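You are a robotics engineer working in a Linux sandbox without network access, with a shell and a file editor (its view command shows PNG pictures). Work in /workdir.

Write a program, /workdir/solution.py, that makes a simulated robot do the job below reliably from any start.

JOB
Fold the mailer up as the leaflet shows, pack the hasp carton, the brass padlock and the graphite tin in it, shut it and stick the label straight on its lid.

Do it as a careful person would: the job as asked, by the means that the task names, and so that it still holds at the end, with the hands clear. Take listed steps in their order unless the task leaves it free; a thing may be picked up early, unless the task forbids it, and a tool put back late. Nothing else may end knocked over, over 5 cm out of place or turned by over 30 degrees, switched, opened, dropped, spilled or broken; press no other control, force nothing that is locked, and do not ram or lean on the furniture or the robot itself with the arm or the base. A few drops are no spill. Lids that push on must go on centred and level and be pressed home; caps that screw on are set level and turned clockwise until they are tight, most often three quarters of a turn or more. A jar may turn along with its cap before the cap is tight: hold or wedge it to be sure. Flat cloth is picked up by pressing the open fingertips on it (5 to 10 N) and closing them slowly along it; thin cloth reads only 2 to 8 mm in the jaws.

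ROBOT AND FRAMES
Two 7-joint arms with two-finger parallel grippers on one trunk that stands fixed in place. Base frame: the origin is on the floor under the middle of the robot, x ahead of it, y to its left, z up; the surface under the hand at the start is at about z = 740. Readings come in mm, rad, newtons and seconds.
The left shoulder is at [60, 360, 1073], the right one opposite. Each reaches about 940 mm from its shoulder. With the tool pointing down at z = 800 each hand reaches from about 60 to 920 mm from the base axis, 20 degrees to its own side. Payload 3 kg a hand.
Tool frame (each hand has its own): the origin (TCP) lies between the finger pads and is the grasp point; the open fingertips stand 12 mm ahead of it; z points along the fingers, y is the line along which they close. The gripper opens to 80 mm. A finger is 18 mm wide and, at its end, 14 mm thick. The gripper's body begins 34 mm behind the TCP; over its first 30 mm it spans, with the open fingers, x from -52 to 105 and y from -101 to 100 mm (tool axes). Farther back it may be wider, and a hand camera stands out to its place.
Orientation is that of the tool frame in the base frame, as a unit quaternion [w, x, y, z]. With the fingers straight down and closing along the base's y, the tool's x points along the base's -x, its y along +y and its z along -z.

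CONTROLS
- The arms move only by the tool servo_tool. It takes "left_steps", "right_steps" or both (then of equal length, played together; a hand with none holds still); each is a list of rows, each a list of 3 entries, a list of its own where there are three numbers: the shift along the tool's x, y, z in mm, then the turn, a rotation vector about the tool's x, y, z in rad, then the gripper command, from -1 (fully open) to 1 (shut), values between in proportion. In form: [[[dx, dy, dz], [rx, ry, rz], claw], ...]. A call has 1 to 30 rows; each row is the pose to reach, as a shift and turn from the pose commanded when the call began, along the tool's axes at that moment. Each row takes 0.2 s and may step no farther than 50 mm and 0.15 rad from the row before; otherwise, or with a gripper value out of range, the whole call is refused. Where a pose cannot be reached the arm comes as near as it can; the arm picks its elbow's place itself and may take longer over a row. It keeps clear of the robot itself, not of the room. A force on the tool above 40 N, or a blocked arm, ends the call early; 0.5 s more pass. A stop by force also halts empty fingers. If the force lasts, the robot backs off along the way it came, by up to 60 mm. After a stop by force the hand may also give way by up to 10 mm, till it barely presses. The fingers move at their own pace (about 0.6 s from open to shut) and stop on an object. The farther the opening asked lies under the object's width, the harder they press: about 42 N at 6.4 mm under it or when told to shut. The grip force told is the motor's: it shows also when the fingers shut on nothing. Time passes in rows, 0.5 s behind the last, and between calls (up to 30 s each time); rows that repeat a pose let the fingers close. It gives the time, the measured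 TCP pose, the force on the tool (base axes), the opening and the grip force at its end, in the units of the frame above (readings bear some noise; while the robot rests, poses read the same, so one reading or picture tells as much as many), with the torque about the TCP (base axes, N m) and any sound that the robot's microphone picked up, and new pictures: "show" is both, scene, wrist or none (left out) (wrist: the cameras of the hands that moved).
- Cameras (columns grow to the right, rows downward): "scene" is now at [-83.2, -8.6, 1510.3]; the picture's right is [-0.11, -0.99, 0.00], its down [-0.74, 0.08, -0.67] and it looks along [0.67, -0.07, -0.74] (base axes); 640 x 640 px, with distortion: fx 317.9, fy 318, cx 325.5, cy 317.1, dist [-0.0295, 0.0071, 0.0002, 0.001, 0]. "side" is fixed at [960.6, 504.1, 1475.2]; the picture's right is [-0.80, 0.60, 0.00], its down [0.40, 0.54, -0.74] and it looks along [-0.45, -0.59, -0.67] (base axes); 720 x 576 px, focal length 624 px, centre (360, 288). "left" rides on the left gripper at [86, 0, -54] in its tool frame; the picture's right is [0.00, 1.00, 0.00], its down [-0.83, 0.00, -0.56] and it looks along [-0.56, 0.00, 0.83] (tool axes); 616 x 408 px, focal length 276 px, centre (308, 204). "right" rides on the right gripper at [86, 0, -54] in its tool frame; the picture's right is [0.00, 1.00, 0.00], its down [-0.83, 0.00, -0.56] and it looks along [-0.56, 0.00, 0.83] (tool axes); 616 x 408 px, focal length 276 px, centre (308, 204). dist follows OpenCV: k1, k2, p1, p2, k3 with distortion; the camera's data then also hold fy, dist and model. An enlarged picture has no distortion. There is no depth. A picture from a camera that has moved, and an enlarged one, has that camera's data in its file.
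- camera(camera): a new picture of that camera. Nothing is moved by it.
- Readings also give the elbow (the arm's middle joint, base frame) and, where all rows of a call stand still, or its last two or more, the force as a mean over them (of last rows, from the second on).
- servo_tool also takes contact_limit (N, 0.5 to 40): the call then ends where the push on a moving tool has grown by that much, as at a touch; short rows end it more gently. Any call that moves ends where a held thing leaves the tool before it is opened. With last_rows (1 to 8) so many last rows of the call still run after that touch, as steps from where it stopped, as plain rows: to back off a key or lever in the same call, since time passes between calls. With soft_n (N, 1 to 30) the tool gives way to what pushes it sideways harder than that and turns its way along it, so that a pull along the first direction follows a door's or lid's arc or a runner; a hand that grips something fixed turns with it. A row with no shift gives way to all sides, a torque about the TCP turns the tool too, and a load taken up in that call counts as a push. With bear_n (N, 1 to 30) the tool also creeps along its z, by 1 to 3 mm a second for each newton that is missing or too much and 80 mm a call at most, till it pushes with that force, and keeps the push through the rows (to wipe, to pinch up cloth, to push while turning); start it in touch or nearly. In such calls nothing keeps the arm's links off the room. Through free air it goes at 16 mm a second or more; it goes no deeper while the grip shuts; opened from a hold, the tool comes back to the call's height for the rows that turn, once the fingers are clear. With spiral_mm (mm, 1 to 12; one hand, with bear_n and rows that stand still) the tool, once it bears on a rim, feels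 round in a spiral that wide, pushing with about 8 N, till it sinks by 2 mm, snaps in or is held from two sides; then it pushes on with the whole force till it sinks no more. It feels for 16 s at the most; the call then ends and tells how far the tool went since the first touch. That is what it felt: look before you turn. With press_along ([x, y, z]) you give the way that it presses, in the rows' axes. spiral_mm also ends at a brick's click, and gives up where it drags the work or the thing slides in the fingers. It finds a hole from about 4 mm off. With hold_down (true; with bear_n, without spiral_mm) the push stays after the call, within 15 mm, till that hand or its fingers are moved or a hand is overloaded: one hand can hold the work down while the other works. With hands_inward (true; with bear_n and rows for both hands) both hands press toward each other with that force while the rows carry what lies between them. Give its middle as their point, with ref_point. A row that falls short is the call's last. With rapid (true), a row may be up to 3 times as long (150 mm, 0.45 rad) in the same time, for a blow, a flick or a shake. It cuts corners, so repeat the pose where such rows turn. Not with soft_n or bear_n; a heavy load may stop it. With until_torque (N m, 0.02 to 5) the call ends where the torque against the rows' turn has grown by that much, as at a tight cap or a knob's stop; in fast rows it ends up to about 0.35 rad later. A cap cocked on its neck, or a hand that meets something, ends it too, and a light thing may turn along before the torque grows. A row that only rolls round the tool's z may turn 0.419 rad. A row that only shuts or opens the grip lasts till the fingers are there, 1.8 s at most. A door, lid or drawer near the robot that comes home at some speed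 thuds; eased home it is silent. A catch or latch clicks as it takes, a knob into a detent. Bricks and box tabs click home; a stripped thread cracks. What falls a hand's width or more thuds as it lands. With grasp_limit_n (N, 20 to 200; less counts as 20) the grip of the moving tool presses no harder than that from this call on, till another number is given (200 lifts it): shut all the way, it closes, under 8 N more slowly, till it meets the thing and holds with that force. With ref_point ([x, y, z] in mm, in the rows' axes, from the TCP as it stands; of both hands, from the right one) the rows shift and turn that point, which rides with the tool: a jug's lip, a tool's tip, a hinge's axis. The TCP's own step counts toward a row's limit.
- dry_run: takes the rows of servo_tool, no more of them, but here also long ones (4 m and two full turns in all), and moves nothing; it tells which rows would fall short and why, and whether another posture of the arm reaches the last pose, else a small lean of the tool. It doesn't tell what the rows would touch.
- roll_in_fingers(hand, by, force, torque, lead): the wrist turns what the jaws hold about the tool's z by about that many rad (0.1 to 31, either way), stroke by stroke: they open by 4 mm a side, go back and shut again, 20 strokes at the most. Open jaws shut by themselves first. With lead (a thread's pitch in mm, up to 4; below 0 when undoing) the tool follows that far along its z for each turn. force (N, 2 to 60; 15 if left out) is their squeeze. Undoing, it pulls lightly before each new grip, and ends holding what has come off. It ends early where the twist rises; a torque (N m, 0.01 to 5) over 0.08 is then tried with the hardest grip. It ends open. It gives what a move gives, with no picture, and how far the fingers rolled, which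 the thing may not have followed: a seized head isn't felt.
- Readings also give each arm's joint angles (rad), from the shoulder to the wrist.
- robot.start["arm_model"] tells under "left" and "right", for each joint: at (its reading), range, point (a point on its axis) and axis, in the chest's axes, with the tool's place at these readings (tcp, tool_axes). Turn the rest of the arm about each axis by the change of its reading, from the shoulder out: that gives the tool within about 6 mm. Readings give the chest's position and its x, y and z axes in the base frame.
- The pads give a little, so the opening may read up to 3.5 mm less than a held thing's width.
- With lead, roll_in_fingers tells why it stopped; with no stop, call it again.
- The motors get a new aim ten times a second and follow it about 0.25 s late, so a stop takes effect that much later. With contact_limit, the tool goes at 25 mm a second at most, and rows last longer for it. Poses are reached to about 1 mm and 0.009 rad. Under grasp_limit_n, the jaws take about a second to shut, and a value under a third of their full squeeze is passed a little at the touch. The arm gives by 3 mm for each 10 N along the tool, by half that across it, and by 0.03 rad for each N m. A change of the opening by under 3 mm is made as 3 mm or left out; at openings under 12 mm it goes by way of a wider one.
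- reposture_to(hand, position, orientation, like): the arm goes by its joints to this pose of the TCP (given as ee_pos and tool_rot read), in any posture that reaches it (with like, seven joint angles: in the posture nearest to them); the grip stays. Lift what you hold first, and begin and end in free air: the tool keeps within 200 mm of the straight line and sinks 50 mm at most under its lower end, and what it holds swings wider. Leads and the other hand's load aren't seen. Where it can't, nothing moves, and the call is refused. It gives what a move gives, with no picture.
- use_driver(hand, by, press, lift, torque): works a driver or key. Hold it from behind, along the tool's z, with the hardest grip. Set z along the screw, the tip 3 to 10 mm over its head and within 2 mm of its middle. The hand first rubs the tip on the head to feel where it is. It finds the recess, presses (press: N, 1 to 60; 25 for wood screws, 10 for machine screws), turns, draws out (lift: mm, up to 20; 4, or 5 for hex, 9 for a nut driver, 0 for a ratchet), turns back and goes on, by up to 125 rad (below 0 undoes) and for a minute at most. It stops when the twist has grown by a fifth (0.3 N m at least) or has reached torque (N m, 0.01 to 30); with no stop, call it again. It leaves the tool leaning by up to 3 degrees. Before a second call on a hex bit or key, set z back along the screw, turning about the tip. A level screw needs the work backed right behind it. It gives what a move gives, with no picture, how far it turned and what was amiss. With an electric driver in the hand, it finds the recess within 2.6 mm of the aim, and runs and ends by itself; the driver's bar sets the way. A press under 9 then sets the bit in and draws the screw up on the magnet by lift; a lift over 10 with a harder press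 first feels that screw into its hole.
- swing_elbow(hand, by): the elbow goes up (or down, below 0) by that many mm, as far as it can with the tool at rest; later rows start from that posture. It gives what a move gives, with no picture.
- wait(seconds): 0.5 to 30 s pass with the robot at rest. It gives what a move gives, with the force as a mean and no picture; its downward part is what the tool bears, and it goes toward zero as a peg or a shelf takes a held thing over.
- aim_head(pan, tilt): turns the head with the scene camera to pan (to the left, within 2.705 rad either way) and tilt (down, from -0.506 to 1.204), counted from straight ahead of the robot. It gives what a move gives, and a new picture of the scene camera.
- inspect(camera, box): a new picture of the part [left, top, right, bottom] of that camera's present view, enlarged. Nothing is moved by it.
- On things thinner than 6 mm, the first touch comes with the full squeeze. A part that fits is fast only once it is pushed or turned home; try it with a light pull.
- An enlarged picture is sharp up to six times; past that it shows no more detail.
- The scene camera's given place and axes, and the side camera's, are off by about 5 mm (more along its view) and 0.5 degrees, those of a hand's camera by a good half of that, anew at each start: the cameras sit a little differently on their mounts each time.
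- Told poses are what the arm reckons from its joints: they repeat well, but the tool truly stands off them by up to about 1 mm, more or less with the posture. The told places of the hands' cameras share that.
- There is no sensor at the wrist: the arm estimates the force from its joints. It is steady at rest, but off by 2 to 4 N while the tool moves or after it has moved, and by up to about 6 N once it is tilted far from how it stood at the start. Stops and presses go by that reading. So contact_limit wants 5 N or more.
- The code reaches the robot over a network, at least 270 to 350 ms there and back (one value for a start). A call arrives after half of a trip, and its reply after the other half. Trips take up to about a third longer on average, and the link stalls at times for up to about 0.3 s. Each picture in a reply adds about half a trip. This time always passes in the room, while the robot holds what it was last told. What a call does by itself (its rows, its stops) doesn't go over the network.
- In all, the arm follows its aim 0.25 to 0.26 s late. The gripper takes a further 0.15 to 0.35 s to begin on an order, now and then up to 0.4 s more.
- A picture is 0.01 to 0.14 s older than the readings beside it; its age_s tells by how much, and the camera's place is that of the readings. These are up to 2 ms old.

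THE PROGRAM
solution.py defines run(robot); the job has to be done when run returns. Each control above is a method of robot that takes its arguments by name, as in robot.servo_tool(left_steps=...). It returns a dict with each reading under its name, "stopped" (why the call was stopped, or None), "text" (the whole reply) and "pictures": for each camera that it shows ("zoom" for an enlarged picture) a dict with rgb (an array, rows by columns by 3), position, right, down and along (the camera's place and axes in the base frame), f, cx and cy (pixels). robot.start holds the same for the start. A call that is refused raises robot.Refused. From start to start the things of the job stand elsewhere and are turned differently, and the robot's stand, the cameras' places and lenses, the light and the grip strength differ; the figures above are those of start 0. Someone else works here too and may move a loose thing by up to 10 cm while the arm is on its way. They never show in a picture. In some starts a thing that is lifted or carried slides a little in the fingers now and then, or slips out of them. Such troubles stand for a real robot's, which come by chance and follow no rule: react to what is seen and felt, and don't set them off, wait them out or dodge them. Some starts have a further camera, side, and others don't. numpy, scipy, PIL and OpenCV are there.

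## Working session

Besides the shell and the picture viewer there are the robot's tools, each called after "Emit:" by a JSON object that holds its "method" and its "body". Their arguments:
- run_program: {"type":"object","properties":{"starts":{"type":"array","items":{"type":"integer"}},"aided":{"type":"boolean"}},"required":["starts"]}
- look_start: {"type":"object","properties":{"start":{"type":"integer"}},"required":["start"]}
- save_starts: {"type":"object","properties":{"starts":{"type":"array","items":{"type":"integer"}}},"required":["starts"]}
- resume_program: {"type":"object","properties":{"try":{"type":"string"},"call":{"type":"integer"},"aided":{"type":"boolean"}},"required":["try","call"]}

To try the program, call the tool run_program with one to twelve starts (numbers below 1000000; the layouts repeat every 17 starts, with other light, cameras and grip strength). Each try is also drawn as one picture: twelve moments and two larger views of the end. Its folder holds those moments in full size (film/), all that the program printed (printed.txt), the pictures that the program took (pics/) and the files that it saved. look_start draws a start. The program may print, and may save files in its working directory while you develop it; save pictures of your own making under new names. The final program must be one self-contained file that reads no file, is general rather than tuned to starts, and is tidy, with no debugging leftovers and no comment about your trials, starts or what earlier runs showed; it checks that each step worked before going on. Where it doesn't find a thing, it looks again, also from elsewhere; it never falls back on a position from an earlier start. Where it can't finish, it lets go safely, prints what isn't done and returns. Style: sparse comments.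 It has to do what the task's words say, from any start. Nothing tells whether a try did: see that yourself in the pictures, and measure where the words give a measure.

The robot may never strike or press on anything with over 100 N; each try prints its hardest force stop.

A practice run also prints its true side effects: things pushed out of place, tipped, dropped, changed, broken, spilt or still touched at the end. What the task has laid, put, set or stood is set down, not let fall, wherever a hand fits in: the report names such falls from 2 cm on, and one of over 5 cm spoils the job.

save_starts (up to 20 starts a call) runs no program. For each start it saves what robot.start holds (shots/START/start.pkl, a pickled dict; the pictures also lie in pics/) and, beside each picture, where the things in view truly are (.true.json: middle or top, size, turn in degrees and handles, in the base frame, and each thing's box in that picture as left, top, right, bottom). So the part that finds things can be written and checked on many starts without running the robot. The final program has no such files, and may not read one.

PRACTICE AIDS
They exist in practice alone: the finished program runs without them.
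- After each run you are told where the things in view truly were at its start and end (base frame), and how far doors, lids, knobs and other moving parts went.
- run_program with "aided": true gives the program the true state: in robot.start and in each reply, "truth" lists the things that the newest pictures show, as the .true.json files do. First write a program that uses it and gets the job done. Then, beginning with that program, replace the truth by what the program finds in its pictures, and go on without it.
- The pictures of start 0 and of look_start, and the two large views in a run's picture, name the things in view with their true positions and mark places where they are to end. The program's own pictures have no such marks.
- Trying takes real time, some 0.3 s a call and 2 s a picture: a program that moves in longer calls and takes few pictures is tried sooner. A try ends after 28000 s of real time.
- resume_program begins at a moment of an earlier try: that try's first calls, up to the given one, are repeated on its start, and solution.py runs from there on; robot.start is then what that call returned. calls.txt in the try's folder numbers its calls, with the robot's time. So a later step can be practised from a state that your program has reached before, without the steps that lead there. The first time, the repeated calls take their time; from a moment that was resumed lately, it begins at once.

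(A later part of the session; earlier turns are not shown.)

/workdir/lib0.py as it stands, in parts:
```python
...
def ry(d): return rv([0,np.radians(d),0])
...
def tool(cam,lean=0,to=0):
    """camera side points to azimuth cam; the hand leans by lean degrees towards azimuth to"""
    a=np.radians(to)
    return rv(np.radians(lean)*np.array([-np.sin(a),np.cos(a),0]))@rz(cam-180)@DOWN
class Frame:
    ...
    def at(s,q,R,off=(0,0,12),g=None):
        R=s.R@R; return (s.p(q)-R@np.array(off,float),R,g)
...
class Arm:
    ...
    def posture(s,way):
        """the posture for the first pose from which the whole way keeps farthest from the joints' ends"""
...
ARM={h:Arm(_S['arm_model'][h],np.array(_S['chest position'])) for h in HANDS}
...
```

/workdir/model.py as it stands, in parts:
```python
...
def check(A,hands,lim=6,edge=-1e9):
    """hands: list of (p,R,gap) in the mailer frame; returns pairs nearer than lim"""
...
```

```bash
cd /workdir; ./lg | sed -E 's/ (LLW|RLW|RBE|RFE|LBE|LFE)=-?[0-9]+//g' | cut -c1-180 | tail -n +14
```

```text
[18] tent(97, 26, 24, -10) [499, -83, 741] -90 0 BW=88 LOW=1 LWT=1 RIW=60 ROW=90 RWT=98 FL [ 3.6 -1.1 9. ] FR [0.9 2.5 6.1] w 49.8 25.7 t214
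[19] tent(98, 26, 18, -12) [499, -85, 741] -90 0 BW=89 LOW=1 LWT=1 RIW=87 ROW=90 RWT=79 FL [ 4.7 -1.9 8.5] FR [-3.5 2.5 8.2] w 50.2 20.8 t216
 stopped: stopped in row 3 (right hand): the held thing left the tool; the commanded pose is now the measured one
[20] tent(98, 27, 14, -10) [499, -84, 742] -90 0 BW=89 LWT=1 RIW=109 ROW=90 RWT=71 FL [ 2. -1. 4.9] FR [-0.9 0.3 -0.7] w 50.2 11.9 t218
 heard: click, click
 stopped: stopped in row 4 (right hand): the held thing left the tool; the commanded pose is now the measured one
[21] tent(95.5, 22, 11, 0) [498, -83, 741] -90 0 BW=89 LWT=1 RIW=99 ROW=90 RWT=80 FL [ 2.1 -1. 3.4] FR [-1.2 -0.3 -0.4] w 50.2 13.5 t220
 stopped: stopped in row 6 (right hand): the force on the tool changed by as much as was asked; the commanded pose now l
[22] palm [498, -83, 741] -90 0 BW=89 LWT=1 RIW=90 ROW=90 RWT=89 FL [ 2. -1.6 3.6] FR [-0.5 -0.2 -1. ] w 50.2 10.9 t222
[ 0.6 -89.3 27. ]
[23] open [498, -83, 741] -90 0 BW=89 LOW=1 LWT=1 RIW=90 ROW=90 RWT=89 FL [ 1.6 -0.7 3. ] FR [-0.9 -0.2 -0.6] w 50.2 24.1 t224
MARK lock 23
[25] held [499, -84, 742] -90 0 FW=90 LOW=1 LWT=1 RIW=90 ROW=90 RWT=89 FL [ 2.5 -2.4 2.6] FR [-1. 0.5 0.5] w 50.2 2.6 t230
 swing left margin 0.60 like [0.38, -0.09, 0.12, 2.34, 0.32, 0.8, 0.29] got [0.312, -0.089, 0.19, 2.339, 0.321, 0.799, 0.286] off [ 0.2 -0. -0.4] 2.7s 
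[29] rolled [498, -98, 802] -91 26 BW=89 FW=90 LIW=1 LWT=1 L=-19 RIW=90 ROW=90 RWT=89 FL [1.4 0.2 0.5] FR [-0.7 0.2 0. ] w 50.2 2.6
[30] under [498, -98, 802] -91 26 BW=89 FW=90 LIW=1 LWT=1 RIW=90 ROW=90 RWT=89 FL [ 1.1 -2.2 -0.9] FR [-0.2 0.1 -0.7] w 20.1 2.6 t239
[31] up [498, -84, 742] -90 0 FW=90 LIW=5 LOW=90 LWT=6 RIW=90 ROW=90 RWT=89 FL [ 0.3 1. -0.5] FR [-1.1 -0.5 1.1] w 20.1 2.6 t244
[32] roof [499, -84, 742] -90 0 FW=90 LIW=14 LOW=90 LWT=46 RIW=90 ROW=90 RWT=89 FL [0.4 0.8 1.7] FR [-0.5 0.1 -1.4] w 50.2 2.6 t246
[33] roof [498, -85, 742] -90 0 FW=90 LIW=12 LOW=90 LWT=56 RIW=90 ROW=90 RWT=89 FL [2.3 0.6 2.4] FR [-0.1 -1.2 -1.7] w 49.8 2.6 t247
[34] roof [498, -84, 742] -90 0 FW=90 LIW=11 LOW=90 LWT=81 RIW=90 ROW=90 RWT=89 FL [1.3 0.2 1.2] FR [-0.1 -0.1 -1.1] w 50.2 2.6 t249
[35] roof [498, -84, 742] -90 0 FW=90 LIW=21 LOW=90 LWT=99 RIW=90 ROW=90 RWT=89 FL [0.4 0. 2.7] FR [ 0.4 -0.5 -1. ] w 42.2 2.6 t251
[36] tent(95.5, 27, 32, 0) [498, -84, 742] -90 0 FW=90 LIW=50 LOW=90 LWT=98 RIW=90 ROW=90 RWT=89 FL [0.1 0. 2.7] FR [-0.4 -1. -0.8] w 30 2.6 t254
[37] tent(97, 26, 24, -10) [498, -84, 742] -90 0 FW=90 LIW=60 LOW=90 LWT=98 RIW=90 ROW=90 RWT=89 FL [-1.8 0.4 7. ] FR [ 0. 1.4 -1.4] w 25.7 2.6 t256
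[38] tent(98, 26, 18, -12) [498, -83, 742] -90 0 FW=90 LIW=84 LOW=90 LWT=81 RIW=90 ROW=90 RWT=89 FL [-1.1 -2. 6.4] FR [ 2. 2.4 -2.1] w 21.4 2.6 t258
 stopped: stopped in row 3 (left hand): the held thing left the tool; the commanded pose is now the measured one
[39] tent(98, 27, 14, -10) [498, -84, 742] -90 0 FW=90 LIW=100 LOW=90 LWT=79 RIW=90 ROW=90 RWT=89 FL [-0.8 0. -0.5] FR [-0.3 0.9 0.1] w 15.2 2.6 t260
 heard: click, click
 stopped: stopped in row 3 (left hand): the held thing left the tool; the commanded pose is now the measured one
[40] tent(95.5, 22, 11, 0) [498, -85, 742] -90 0 FW=90 LIW=101 LOW=90 LWT=80 RIW=90 ROW=90 RWT=89 FL [ 1. -0.2 0.5] FR [-0.1 -0.2 -0.1] w 9.2 2.6 t262
 stopped: stopped in row 4 (left hand): the force on the tool changed by as much as was asked; the commanded pose now li
[41] palm [498, -85, 742] -90 0 FW=90 LIW=101 LOW=90 LWT=80 RIW=90 ROW=90 RWT=89 FL [ 0.9 -1.4 1.2] FR [-0.4 -1.7 -1.1] w 9.2 2.6 t263
[ 0.5 88.6 38.9]
[42] open [498, -85, 742] -90 0 FW=90 LIW=99 LOW=90 LWT=80 RIW=90 ROW=90 RWT=89 FL [ 2.3 0.8 -0.9] FR [ 0.5 -0.4 0.3] w 24.4 2.6 t264
MARK lockL 42
[44] tray [498, -85, 741] -90 0 LIW=99 LOW=90 LWT=80 L=-19 RWT=89 FL [ 0.9 -0.4 -0.4] FR [-0.4 0.2 -1. ] w 30.4 29.7 t268
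MARK tray 44
hasp carton 35.3 20.3
 heard: thud
[52] put [356, -120, 69] -66 103 FL [ 1.5 0.4 -0.9] FR [ 0.2 -0.3 0.2] w 35.3 29.7 t282
35.3
[54] left it [328, -133, 80] -66 123 FL [ 1. -1.2 -0.2] FR [-0.4 0.3 -0.2] w 40.3 29.7 t286
[ 6. -47. 8.] 0 0
{'name': 'brass padlock', 'centre': [613, 232, 757], 'size': [40, 62, 16], 'yaw': 12, 'tilt': 0, 'foot_top_z': [749, 765]}
brass padlock 39.6 42.7
[60] put [328, -133, 80] -66 123 FL [ 0.9 1.1 -1.5] FR [-1. -0.6 -0.9] w 39.6 29.7 t299
39.6
 heard: thud, thud
[62] left it [280, -255, 80] -85 123 FL [-0.1 1.1 -1.3] FR [-0.8 -0.2 -0.4] w 43.6 29.7 t303
[ -65.3 -171.2 -720. ] -79 90
graphite tin 42.2 42.8
 SHORT left row 22 (row 22: the arm would meet the other arm; short by 28 mm and 0.052 rad)
[68] ABORT [280, -255, 80] -85 123 FL [ 1.1 0.1 -1.5] FR [-1.7 -1. -0.2] w 42.2 29.7 t317
total calls: 136 317.0 s servo_tool
```

```bash
cd /workdir
cat > shut.py <<'E'
from stages import *
HL=np.array([56.5,0,59.4]); Y=np.array([0,1.,0])
def ev(a): a=np.radians(a); return np.array([-np.cos(a),0,np.sin(a)])
def lidpt(eps,s,out=0): return HL+s*ev(eps)+out*ev(eps+90)
def flappt(eps,psi,t,out=0): return lidpt(eps,109.4)+t*ev(eps-psi)+out*ev(eps-psi+90)
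def corner(F,s,eps,psi,g=0,back=0,dz=0,gam=50):
    M=ry(-(90-(eps-psi))); R=M@tool(-90*s,gam,90*s)
    return F.at(flappt(eps,psi,37)+s*66*Y+[0,0,dz],R,(0,0,back),g)
def sweep(F,s,phi,eps=92,out=0,lean=70,g=60):
    a=np.radians(phi); r=np.interp(phi,[0,90,150],[36,44,40]); k=np.clip((phi-80)/20,0,1); r-=13.3*k*np.clip((150-phi)/50,0,1)
    q=lidpt(eps,74,-r*np.sin(a)+(1.5+out)*np.cos(a))+s*Y*(82+r*np.cos(a)+(1.5+out)*np.sin(a))
    R=tool(-90*s,lean,90*s); j=np.sign(R[0,1])
    return F.at(q,R,(6,j*(g/2+13.3*k),12),g)
def vee(F,eps,psi,g=68,t=36,gap=0,v=0):
    """left hand: front finger on the flap, back finger on the lid"""
    a=flappt(eps,psi,t,1.5+gap); ss=np.arange(20,105,.25); P=np.array([lidpt(eps,s,1.5) for s in ss]); c=P[np.argmin(abs(np.linalg.norm(P-a,axis=1)-g))]
    lean=np.degrees(np.arctan2(c[2]-a[2],c[0]-a[0]))
    return F.at((a+c)/2+v*Y,ry(-lean)@tool(90),g=g)
def push(F,eps,s,lean=0,g=80,dz=0,v=0):
    R=ry(-lean)@tool(90); return F.at(lidpt(eps,s,1.5)+[0,v,dz],R,(0,np.sign(R[0,1])*g/2,12),g)
def backstop(F,du=0,dz=0,g=70):
    R=tool(0,30,0); return F.at([58.5+du,0,25+dz],R,(-7,0,11),g)
E
cat > tmp/c1.py <<'E'
import sys; sys.path.insert(0,'/workdir')
from shut import *; import model
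F=Frame([0,0],0); F.c=np.zeros(3)
base=dict(FW=90,BW=90,**{s+n:90 for s in 'LR' for n in('FE','BE','OW','WT','IW')})
def ck(t,eps,psi,lw,rw,hs): print(t,model.check({**base,'L':90-eps,'TF':psi,'LLW':lw,'RLW':rw},hs,4))
for phi in(0,30,60,80,90,100,120,150): ck(f'sweep{phi}',92,0,phi,0,[sweep(F,1,phi),corner(F,-1,92,0,3)])
ck('both',92,0,85,0,[corner(F,1,92,0,30),corner(F,-1,92,0,3)])
for psi in(30,60,85,100): ck(f'flap{psi}',100,psi,85,85,[corner(F,1,100,psi,3)])
for e,s,l in((100,100,-10),(80,98,-15),(60,85,-25)): ck(f'push{e}',e,55,85,85,[push(F,e,s,l),backstop(F,60,40)])
for e,p in((55,55),(45,55),(40,68),(35,80),(33,95),(33,106),(28,106),(22,105)):
    w=vee(F,e,p); print(w[0],np.degrees(np.arcsin(w[1][0,2])).round()); ck(f'vee{e},{p}',e,p,88,88,[w,backstop(F)])
for c in([500,-85],[363,-85],[430,-200],[430,40],[560,-200],[560,40]):
    G=Frame(c,0); o=[]
    for h,w in(('right',[corner(G,-1,109,0),corner(G,-1,92,0)]),('left',[sweep(G,1,p) for p in(0,90,150)]),('left',[corner(G,1,92,0)]+[corner(G,1,100,p) for p in(30,60,85,100)]),('right',[sweep(G,-1,p) for p in(0,90,150)]),('right',[backstop(G,60,40),backstop(G)]),('left',[push(G,100,100,-10),vee(G,55,55),vee(G,35,80),vee(G,22,105)])):
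        m,q=ARM[h].posture(w); o.append(f'{m:.2f}({q[4]:.1f},{q[6]:.1f})')
    print(c,*o)
E
python tmp/c1.py
```

```text
sweep0 h0.tip--LLW:-0 h1.tip+-TF:-0 h1.tip--TF:0 h1.strut+-TF:4 HH tip--tip+:182
sweep30 h0.tip--LLW:-0 h1.tip+-TF:-0 h1.tip--TF:0 h1.strut+-TF:4 HH tip--tip-:180
sweep60 h0.tip--LLW:-0 h1.tip+-TF:-0 h1.tip--TF:0 h1.strut+-TF:4 HH tip--tip-:169
sweep80 h0.tip--LLW:-0 h1.tip+-TF:-0 h1.tip--TF:0 h1.strut+-TF:4 HH tip--tip-:158
sweep90 h0.tip--LLW:-1 h1.tip+-TF:-0 h1.tip--TF:0 h1.strut+-TF:4 HH tip--tip-:151
sweep100 h0.tip--LLW:-0 h1.tip+-TF:-0 h1.tip--TF:0 h1.strut+-TF:4 HH tip--tip-:147
sweep120 h1.tip+-TF:-0 h1.tip--TF:0 h0.tip--LLW:0 h1.strut+-TF:4 HH tip--tip-:136
sweep150 h1.tip+-TF:-0 h1.tip--TF:0 h0.tip--LLW:0 h0.strut2--LLW:2 h0.body-L:3 h0.strut--LLW:3 h0.body-LLW:4 h1.strut+-TF:4 HH tip--tip-:120
both h1.tip+-TF:-0 h1.tip--TF:0 h1.strut+-TF:4 HH cam-cam:64
flap30 h0.tip--TF:-0 h0.tip+-TF:0 h0.strut--TF:4
flap60 h0.tip--TF:-0 h0.tip+-TF:0 h0.strut--TF:4
flap85 h0.strut2+-LLW:-2 h0.tip--TF:-0 h0.tip+-TF:0 h0.strut+-LLW:4 h0.strut--TF:4
flap100 h0.strut2+-LLW:-10 h0.tip--TF:-0 h0.tip+-TF:-0 h0.strut+-LLW:1 h0.body-LLW:3 h0.strut+-TF:4 h0.strut--TF:4
push100 h0.tip+-L:-0 h0.tip+-TF:-0 HH body-link7:5
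push80 h0.tip+-L:0 HH body-dark:22
push60 h0.tip+-L:0 HH body-dark:22
[ -6.6   0.  144.7] -29.0
vee55,55 HH body-link7:-20 h1.tip--BW:-1 h1.tip+-BW:-1 h0.tip--TF:-0 h0.tip+-L:0
[-20.5   0.  132.4] -19.0
vee45,55 HH body-link7:-4 h1.tip--BW:-1 h1.tip+-BW:-1 h0.tip--TF:-0 h0.tip+-L:0
[-24.2   0.  120.2] -10.0
vee40,68 h1.tip--BW:-1 h1.tip+-BW:-1 h0.tip--TF:-0 h0.tip+-L:0 HH body-link7:3
[-25.2   0.  108.4] -2.0
vee35,80 h1.tip--BW:-1 h1.tip+-BW:-1 h0.tip+-L:0 h0.tip--TF:0 HH body-link7:9
[-19.6   0.  100.2] 0.0
vee33,95 h1.tip--BW:-1 h1.tip+-BW:-1 h0.tip--TF:-0 h0.tip+-L:-0 HH body-link7:4
[-13.1   0.   96.7] -1.0
vee33,106 h1.tip--BW:-1 h1.tip+-BW:-1 HH body-link7:-1 h0.tip--TF:-0 h0.tip+-L:1
[-16.1   0.   90.5] 4.0
vee28,106 h1.tip--BW:-1 h1.tip+-BW:-1 h0.tip--TF:-0 h0.tip+-L:1 HH body-dark:4
[-19.6   0.   82.9] 11.0
vee22,105 h1.tip--BW:-1 h1.tip+-BW:-1 h0.tip--TF:-0 h0.tip+-L:0 h0.tip--FW:3 HH body-dark:7
[500, -85] 0.76(0.9,1.3) 0.71(1.6,0.5) 0.07(1.2,1.1) 0.57(1.3,0.5) 0.82(0.0,-2.7) 0.97(-0.0,-0.8)
[363, -85] 0.34(1.1,1.1) 0.36(1.9,0.3) -1.00(1.6,0.9) 0.18(1.4,0.3) 0.87(-0.0,-2.6) 0.70(0.0,-0.7)
[430, -200] 0.53(0.9,1.1) 0.76(1.9,0.3) -1.32(1.3,1.2) 0.42(1.1,0.4) 0.78(0.0,-2.9) 0.94(-0.0,-0.6)
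[430, 40] 0.68(1.1,1.3) 0.39(1.5,0.4) 0.27(1.3,0.9) 0.46(1.6,0.4) 0.80(-0.0,-2.5) 0.50(0.0,-0.9)
[560, -200] 0.80(0.8,1.3) 0.91(1.4,0.6) -0.09(0.9,1.4) 0.80(1.0,0.6) 0.73(-0.1,-2.9) 0.29(-0.0,-0.8)
[560, 40] 0.58(0.9,1.5) 0.77(1.3,0.6) 0.41(1.0,1.1) 0.83(1.4,0.6) -0.05(0.0,-2.6) 0.82(-0.0,-1.0)
```

```bash
cd /workdir && ls && cat solution.py
```

```text
__pycache__
lg
lib0.py
model.py
mont
pics
runs
shots
shut.py
solution.py
stages.py
start0
tmp
import sys; sys.path.insert(0,'/workdir')
from stages import *
@dev
def run(b):
    sync(b); F=Frame([501,-84],0); hv=72
    side2(b,F,-1,hv); relax(b,F); F=tframe(b); clamp0(b,F,hv); F=tframe(b)
    b.move(left=[press(F,z,g,u) for z,g,u in((59,80,3),(57.5,72,2),(56,63,1),(54.5,54,0),(53,50,0)) for i in(0,1,2)],step=4); look(b,'clamp',('side',)); F=tframe(b)
    b.move(right=[chain(F,-1,*k) for k in RAISE],step=15); state(b,'raised')
    roof2(b,F,-1); lock3(b,F,-1); mark(b,'lock')
    if b.T[f"mailer right inner wall"]["now"]<85: return
    F=tframe(b); b.move(right=[tent(F,-1,105,80,30,0),grip(F,-72,40,0,50,s=-1),grip(F,-72,40,s=-1)]); b.move(right=[grip(F,-72,0,s=-1)]); state(b,'held')
    b.move(left=[press(F,80,50),press(F,100,50,0,50),press(F,220,50,0,120)])
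    swing(b,'left',[chain(rolled(F,26),1,40,190,40),chain(rolled(F,26),1,-9,116,60),tent(F,1,95.5,24,10,0)])
    F=lift(b,1,-72); side2(b,F,1,72); roof2(b,F,1); lock3(b,F,1); mark(b,'lockL')
    b.move(right=[grip(F,-72,30,s=-1)]*2); b.move(right=[grip(F,-72,30,0,50,s=-1),grip(F,-250,30,0,150,s=-1)],left=[tent(F,1,105,90,30,0),tent(F,1,200,200,30,0)]); state(b,'tray'); mark(b,'tray')
    b.zoom('scene',F.p([0,0,30]),130,'t2')
    if b.T[f"mailer left inner wall"]["now"]<85: return
    pack(b,tframe(b)); mark(b,'packed'); b.move(left=[tent(F,1,200,200,30,0)]); b.zoom('scene',F.p([0,0,30]),130,'t3')
```

```bash
cd /workdir && cat lib0.py
```

```text
import numpy as np, cv2, json, pickle
from scipy.spatial.transform import Rotation as Rot
def qR(q): return Rot.from_quat([q[1],q[2],q[3],q[0]]).as_matrix()
def rv(v): return Rot.from_rotvec(v).as_matrix()
def rx(d): return rv([np.radians(d),0,0])
def ry(d): return rv([0,np.radians(d),0])
def rz(d): return rv([0,0,np.radians(d)])
DOWN=np.array([[-1.,0,0],[0,1,0],[0,0,-1]])
HANDS=('left','right')
np.set_printoptions(precision=1,suppress=True,linewidth=200)
def save(name,p):
    cv2.imwrite(name+'.png',p['rgb'][:,:,::-1])
    pickle.dump(p,open(name+'.pkl','wb'))
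def proj(p,P):
    d=np.array(P,float)-p['position']; z=d@p['along']
    return np.stack([p['cx']+p['f']*(d@p['right'])/z,p['cy']+p['f']*(d@p['down'])/z],-1)
class Abort(Exception): pass
class Bot:
    def __init__(s,robot):
        s.r=robot; s.last=robot.start; s.T={}; s.n=0
        s.cmd={h:s.pose(h) for h in HANDS}
        s.gap={h:(80. if s.last[h+'_gripper_width']>78 else 0.) for h in HANDS}
        s.note(s.last)
    def note(s,r):
        for t in r.get('truth') or []: s.T[t['name']]=t
        if 'left_ee_pos' in r: s.last=r
        for l in r['text'].split('\n'):
            if l.startswith('heard'): s.clicks=getattr(s,'clicks',0)+l.count('click'); print('  ',l)
        return r
    def call(s,name,**kw):
        s.n+=1
        return s.note(getattr(s.r,name)(**kw))
    def pose(s,h): return np.array(s.last[h+'_ee_pos']),qR(s.last[h+'_tool_rot'])
    def force(s,h): return np.array(s.last[h+'_ft_force'])
    def rows(s,h,way,step,turn):
        p0,R0=s.cmd[h]; g=s.gap[h]; out=[]
        for w in way:
            p=p0 if w[0] is None else np.array(w[0],float)
            R=R0 if len(w)<2 or w[1] is None else w[1]
            if len(w)>2 and w[2] is not None: g=w[2]
            d=Rot.from_matrix(R0.T@R).as_rotvec()
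            n=int(max(1,np.ceil(np.linalg.norm(p-p0)/step-1e-6),np.ceil(np.linalg.norm(d)/turn)))
            out+=[(p0+(p-p0)*(i+1)/n,R0@rv(d*(i+1)/n),g) for i in range(n)]
            p0,R0=p,R
        return out
    def move(s,left=None,right=None,step=35,turn=0.13,**kw):
        plan={h:s.rows(h,w,step,turn) for h,w in zip(HANDS,(left,right)) if w}
        n=max(len(v) for v in plan.values())
        for v in plan.values(): v+=[v[-1]]*(n-len(v))
        for i in range(0,n,30):
            a={}
            for h,v in plan.items():
                p0,R0=s.cmd[h]
                a[h+'_steps']=[[(R0.T@(p-p0)).tolist(),Rot.from_matrix(R0.T@R).as_rotvec().tolist(),float(np.clip(1-g/40,-1,1))] for p,R,g in v[i:i+30]]
            r=s.call('servo_tool',**a,**kw)
            for h,v in plan.items():
                p,R,g=v[i:i+30][-1]; s.cmd[h]=(p,R); s.gap[h]=g
                short=[x for k,x in r.items() if k.startswith(h+' hand out of reach')]
                if short:
                    print('  SHORT',h,short[0][:150])
                    if np.linalg.norm(s.pose(h)[0]-p)>12: raise Abort
                if short or r['stopped'] or 'bear_n' in kw or 'soft_n' in kw: s.cmd[h]=s.pose(h)
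            if r['stopped']:
                print('  stopped:',r['stopped'][:110])
                if 'contact_limit' not in kw and 'held thing' not in r['stopped']: raise Abort
                break
        return r
    def go(s,h,p=None,R=None,g=None,**kw): return s.move(**{h:[(p,R,g)]},**kw)
    def err(s,h):
        p,R=s.pose(h); return p-s.cmd[h][0],np.degrees(Rot.from_matrix(R@s.cmd[h][1].T).as_rotvec())
    def zoom(s,cam,P,half,name):
        if cam not in s.__dict__.setdefault('cams',{}) or cam in HANDS:
            s.cams[cam]=s.r.start['pictures'][cam] if cam in (s.r.start.get('pictures') or {}) and cam not in HANDS else s.call('camera',camera=cam)['pictures'][cam]
        p=s.cams[cam]; c=proj(p,P); H,W=p['rgb'].shape[:2]
        k=half*p['f']/((np.array(P)-p['position'])@p['along'])
        box=[int(max(0,c[0]-k*W/H)),int(max(0,c[1]-k)),int(min(W,c[0]+k*W/H)),int(min(H,c[1]+k))]
        z=s.call('inspect',camera=cam,box=box)['pictures']['zoom']; z['pose']={h:s.pose(h) for h in HANDS}; save(name,z); return z
def tool(cam,lean=0,to=0):
    """camera side points to azimuth cam; the hand leans by lean degrees towards azimuth to"""
    a=np.radians(to)
    return rv(np.radians(lean)*np.array([-np.sin(a),np.cos(a),0]))@rz(cam-180)@DOWN
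class Frame:
    def __init__(s,c,yaw): s.c=np.array([c[0],c[1],740.]); s.yaw=yaw; s.R=rz(yaw)
    def p(s,q): return s.c+s.R@np.array(q,float)
    def inv(s,p): return s.R.T@(np.array(p,float)-s.c)
    def at(s,q,R,off=(0,0,12),g=None):
        R=s.R@R; return (s.p(q)-R@np.array(off,float),R,g)
def tframe(b):
    m=b.T['mailer']; return Frame(m['centre'],m['yaw']+90)
def short(n): return ''.join(w[0] for w in n.split()[1:]).upper()
def state(b,tag=''):
    T={t['name']:t for t in b.last.get('truth') or []}
    m=T.get('mailer',{})
    print(f"[{b.n}] {tag}",m.get('centre'),m.get('yaw'),m.get('tilt'),' '.join(f"{short(n)}={t['now']:.0f}" for n,t in sorted(T.items()) if 'now' in t),'FL',b.force('left'),'FR',b.force('right'),'w',b.last['left_gripper_width'],b.last['right_gripper_width'],f"t{b.last['t']:.0f}")
def dry(b,left=None,right=None):
    a={}
    for h,w in zip(HANDS,(left,right)):
        if w:
            p0,R0=b.cmd[h]
            a[h+'_steps']=[[(R0.T@(p-p0)).tolist(),Rot.from_matrix(R0.T@R).as_rotvec().tolist(),float(np.clip(1-(b.gap[h] if g is None else g)/40,-1,1))] for p,R,g in w]
    return b.call('dry_run',**a)
import sys as _s
def quiet(): _s.stdout=open('log.txt','w',buffering=1)
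def ang(b,n): 
    return [t['now'] for t in b.last['truth'] if short(t['name'])==n and 'now' in t][0] if any(short(t['name'])==n and 'now' in t for t in b.last['truth']) else None
def projd(p,P):
    d=np.array(P,float)-p['position']; z=d@p['along']; x=d@p['right']/z; y=d@p['down']/z
    if 'dist' in p:
        k1,k2,p1,p2,k3=p['dist']; r=x*x+y*y; k=1+r*(k1+r*(k2+r*k3))
        x,y=x*k+2*p1*x*y+p2*(r+2*x*x),y*k+p1*(r+2*y*y)+2*p2*x*y
    return np.stack([p['cx']+p['f']*x,p['cy']+p.get('fy',p['f'])*y],-1)
def truths(i):
    import glob
    T={}
    for f in glob.glob(f'/workdir/shots/{i}/pics/*.true.json'):
        for t in json.load(open(f))['things']: T[t['name']]=t
    return T
def wallpt(hinge,out,th,r,thick=1.5):
    """point on the outer face of a panel; hinge point, flat direction out, angle th"""
    t=np.radians(th); o=np.array(out,float); up=np.array([0,0,1.])
    return np.array(hinge,float)+r*(o*np.cos(t)+up*np.sin(t))+thick*(o*np.sin(t)-up*np.cos(t))

def dev(f):
    def run(robot):
        quiet(); b=Bot(robot)
        try: f(b)
        except Abort: state(b,'ABORT')
    return run
def lidpose(bw,lid):
    t=np.radians(bw); return np.array([56.5+57.9*np.cos(t),0,1.5+57.9*np.sin(t)]),ry(-lid)
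def mark(b,tag): print('MARK',tag,b.n)
def axrot(a,t):
    K=np.array([[0,-a[2],a[1]],[a[2],0,-a[0]],[-a[1],a[0],0]]); return np.eye(3)+np.sin(t)*K+(1-np.cos(t))*K@K
class Arm:
    def __init__(s,m,chest):
        s.at=np.array(m['at']); s.lo,s.hi=np.array(m['range']).T; s.pt=np.array(m['point'])+chest
        s.ax=np.array(m['axis']); s.ax/=np.linalg.norm(s.ax,axis=1)[:,None]; s.tcp=np.array(m['tcp'])+chest; s.R=np.array(m['tool_axes']).T
    def fk(s,q):
        R=np.eye(3); t=np.zeros(3); O=[]; A=[]
        for p,a,d in zip(s.pt,s.ax,q-s.at):
            O.append(R@p+t); A.append(R@a); Q=axrot(a,d); t=t+R@(p-Q@p); R=R@Q
        return R@s.tcp+t,R@s.R,np.array(O),np.array(A)
    def ik(s,p,R,q,n=40):
        for i in range(n):
            P,Q,O,A=s.fk(q); e=np.r_[(p-P)/300,Rot.from_matrix(R@Q.T).as_rotvec()]
            if i>10 and e@e<1e-5: break
            J=np.c_[np.cross(A,P-O)/300,A].T; Ji=J.T@np.linalg.inv(J@J.T+2e-3*np.eye(6))
            x=(2*q-s.lo-s.hi)/(s.hi-s.lo); pull=-0.3*x**5-0.05*q*[0,0,1,0,0,0,0]
            d=Ji@e+(pull-Ji@J@pull)*(i<n-10); q=np.clip(q+d*min(1,0.35/np.abs(d).max()),s.lo,s.hi)
        return q,np.minimum(q-s.lo,s.hi-q).min()-5*np.linalg.norm(e)
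    def posture(s,way):
        """the posture for the first pose from which the whole way keeps farthest from the joints' ends"""
        best=[]
        for tw,roll in((a,c) for a in(0,-1.5,1.5) for c in(-2.8,-1.0,1.0)):
            q0,m=s.ik(*way[0][:2],np.array([0,0.3,0,2.0,tw,0.9,roll]),60); q=q0; ms=[m]
            if best and m<max(x[0] for x in best): continue
            for w in way[1:]: q,m=s.ik(*w[:2],q); ms.append(m)
            best.append((min(min(ms),0.5)-0.12*abs(q0[4]),min(ms),q0))
        return max(best,key=lambda x:x[0])[1:]
_S=pickle.load(open('/workdir/shots/0/start.pkl','rb'))
ARM={h:Arm(_S['arm_model'][h],np.array(_S['chest position'])) for h in HANDS}
def swing(b,h,way,quiet=False):
    m,q=ARM[h].posture(way); p,R=way[0][:2]; x,y,z,w=Rot.from_matrix(R).as_quat(); t=b.last['t']
    try: r=b.call('reposture_to',hand=h,position=p.tolist(),orientation=[w,x,y,z],like=q.tolist())
    except b.r.Refused as e: print('REFUSED',h,e); raise Abort
    b.cmd[h]=b.pose(h)
    print(f'  swing {h} margin {m:.2f} like',np.round(q,2).tolist(),'got',r[h+'_joint angles'],'off',b.pose(h)[0]-p,f"{r['t']-t:.1f}s",r['stopped'] or '')
def sync(b,**g):
    for h in HANDS: b.gap[h]=g.get(h,b.last[h+'_gripper_width'] if b.last[h+'_grip_force']<5 else 0)
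def rolled(F,roll,lift=0,v=None):
    """frame F rolled about a line along u on the table; positive lifts the left side"""
    G=Frame(F.c,F.yaw); o=np.array([0,-140*np.sign(roll) if v is None else v,0]); M=rx(roll)
    G.c=F.p(o-M@o+[0,0,lift]); G.R=F.R@M; return G
def lowest(w):
    import model
    return min((model.boxpts(b)@w[1].T+w[0])[:,2].min() for b in model.hand(w[2] or 0).values())-740
def look(b,tag='',cams=('scene','side'),only=None):
    T={t['name']:t for t in b.last.get('truth') or []}
    for c in cams:
        try: T.update({t['name']:t for t in b.call('camera',camera=c).get('truth') or []})
        except b.r.Refused: pass
    m=T.get('mailer',{})
    print(f"[{b.n}] {tag}",m.get('centre'),m.get('yaw'),m.get('tilt'),' '.join(f"{short(n)}={t['now']:.0f}" for n,t in sorted(T.items()) if 'now' in t and (only is None or short(n) in only)),'FL',b.force('left'),'FR',b.force('right'),'w',b.last['left_gripper_width'],b.last['right_gripper_width'])
def heard(r): return [l[:100] for l in r['text'].split('\n') if any(k in l for k in('sound','heard','click','thud','microphone'))] or ''
```

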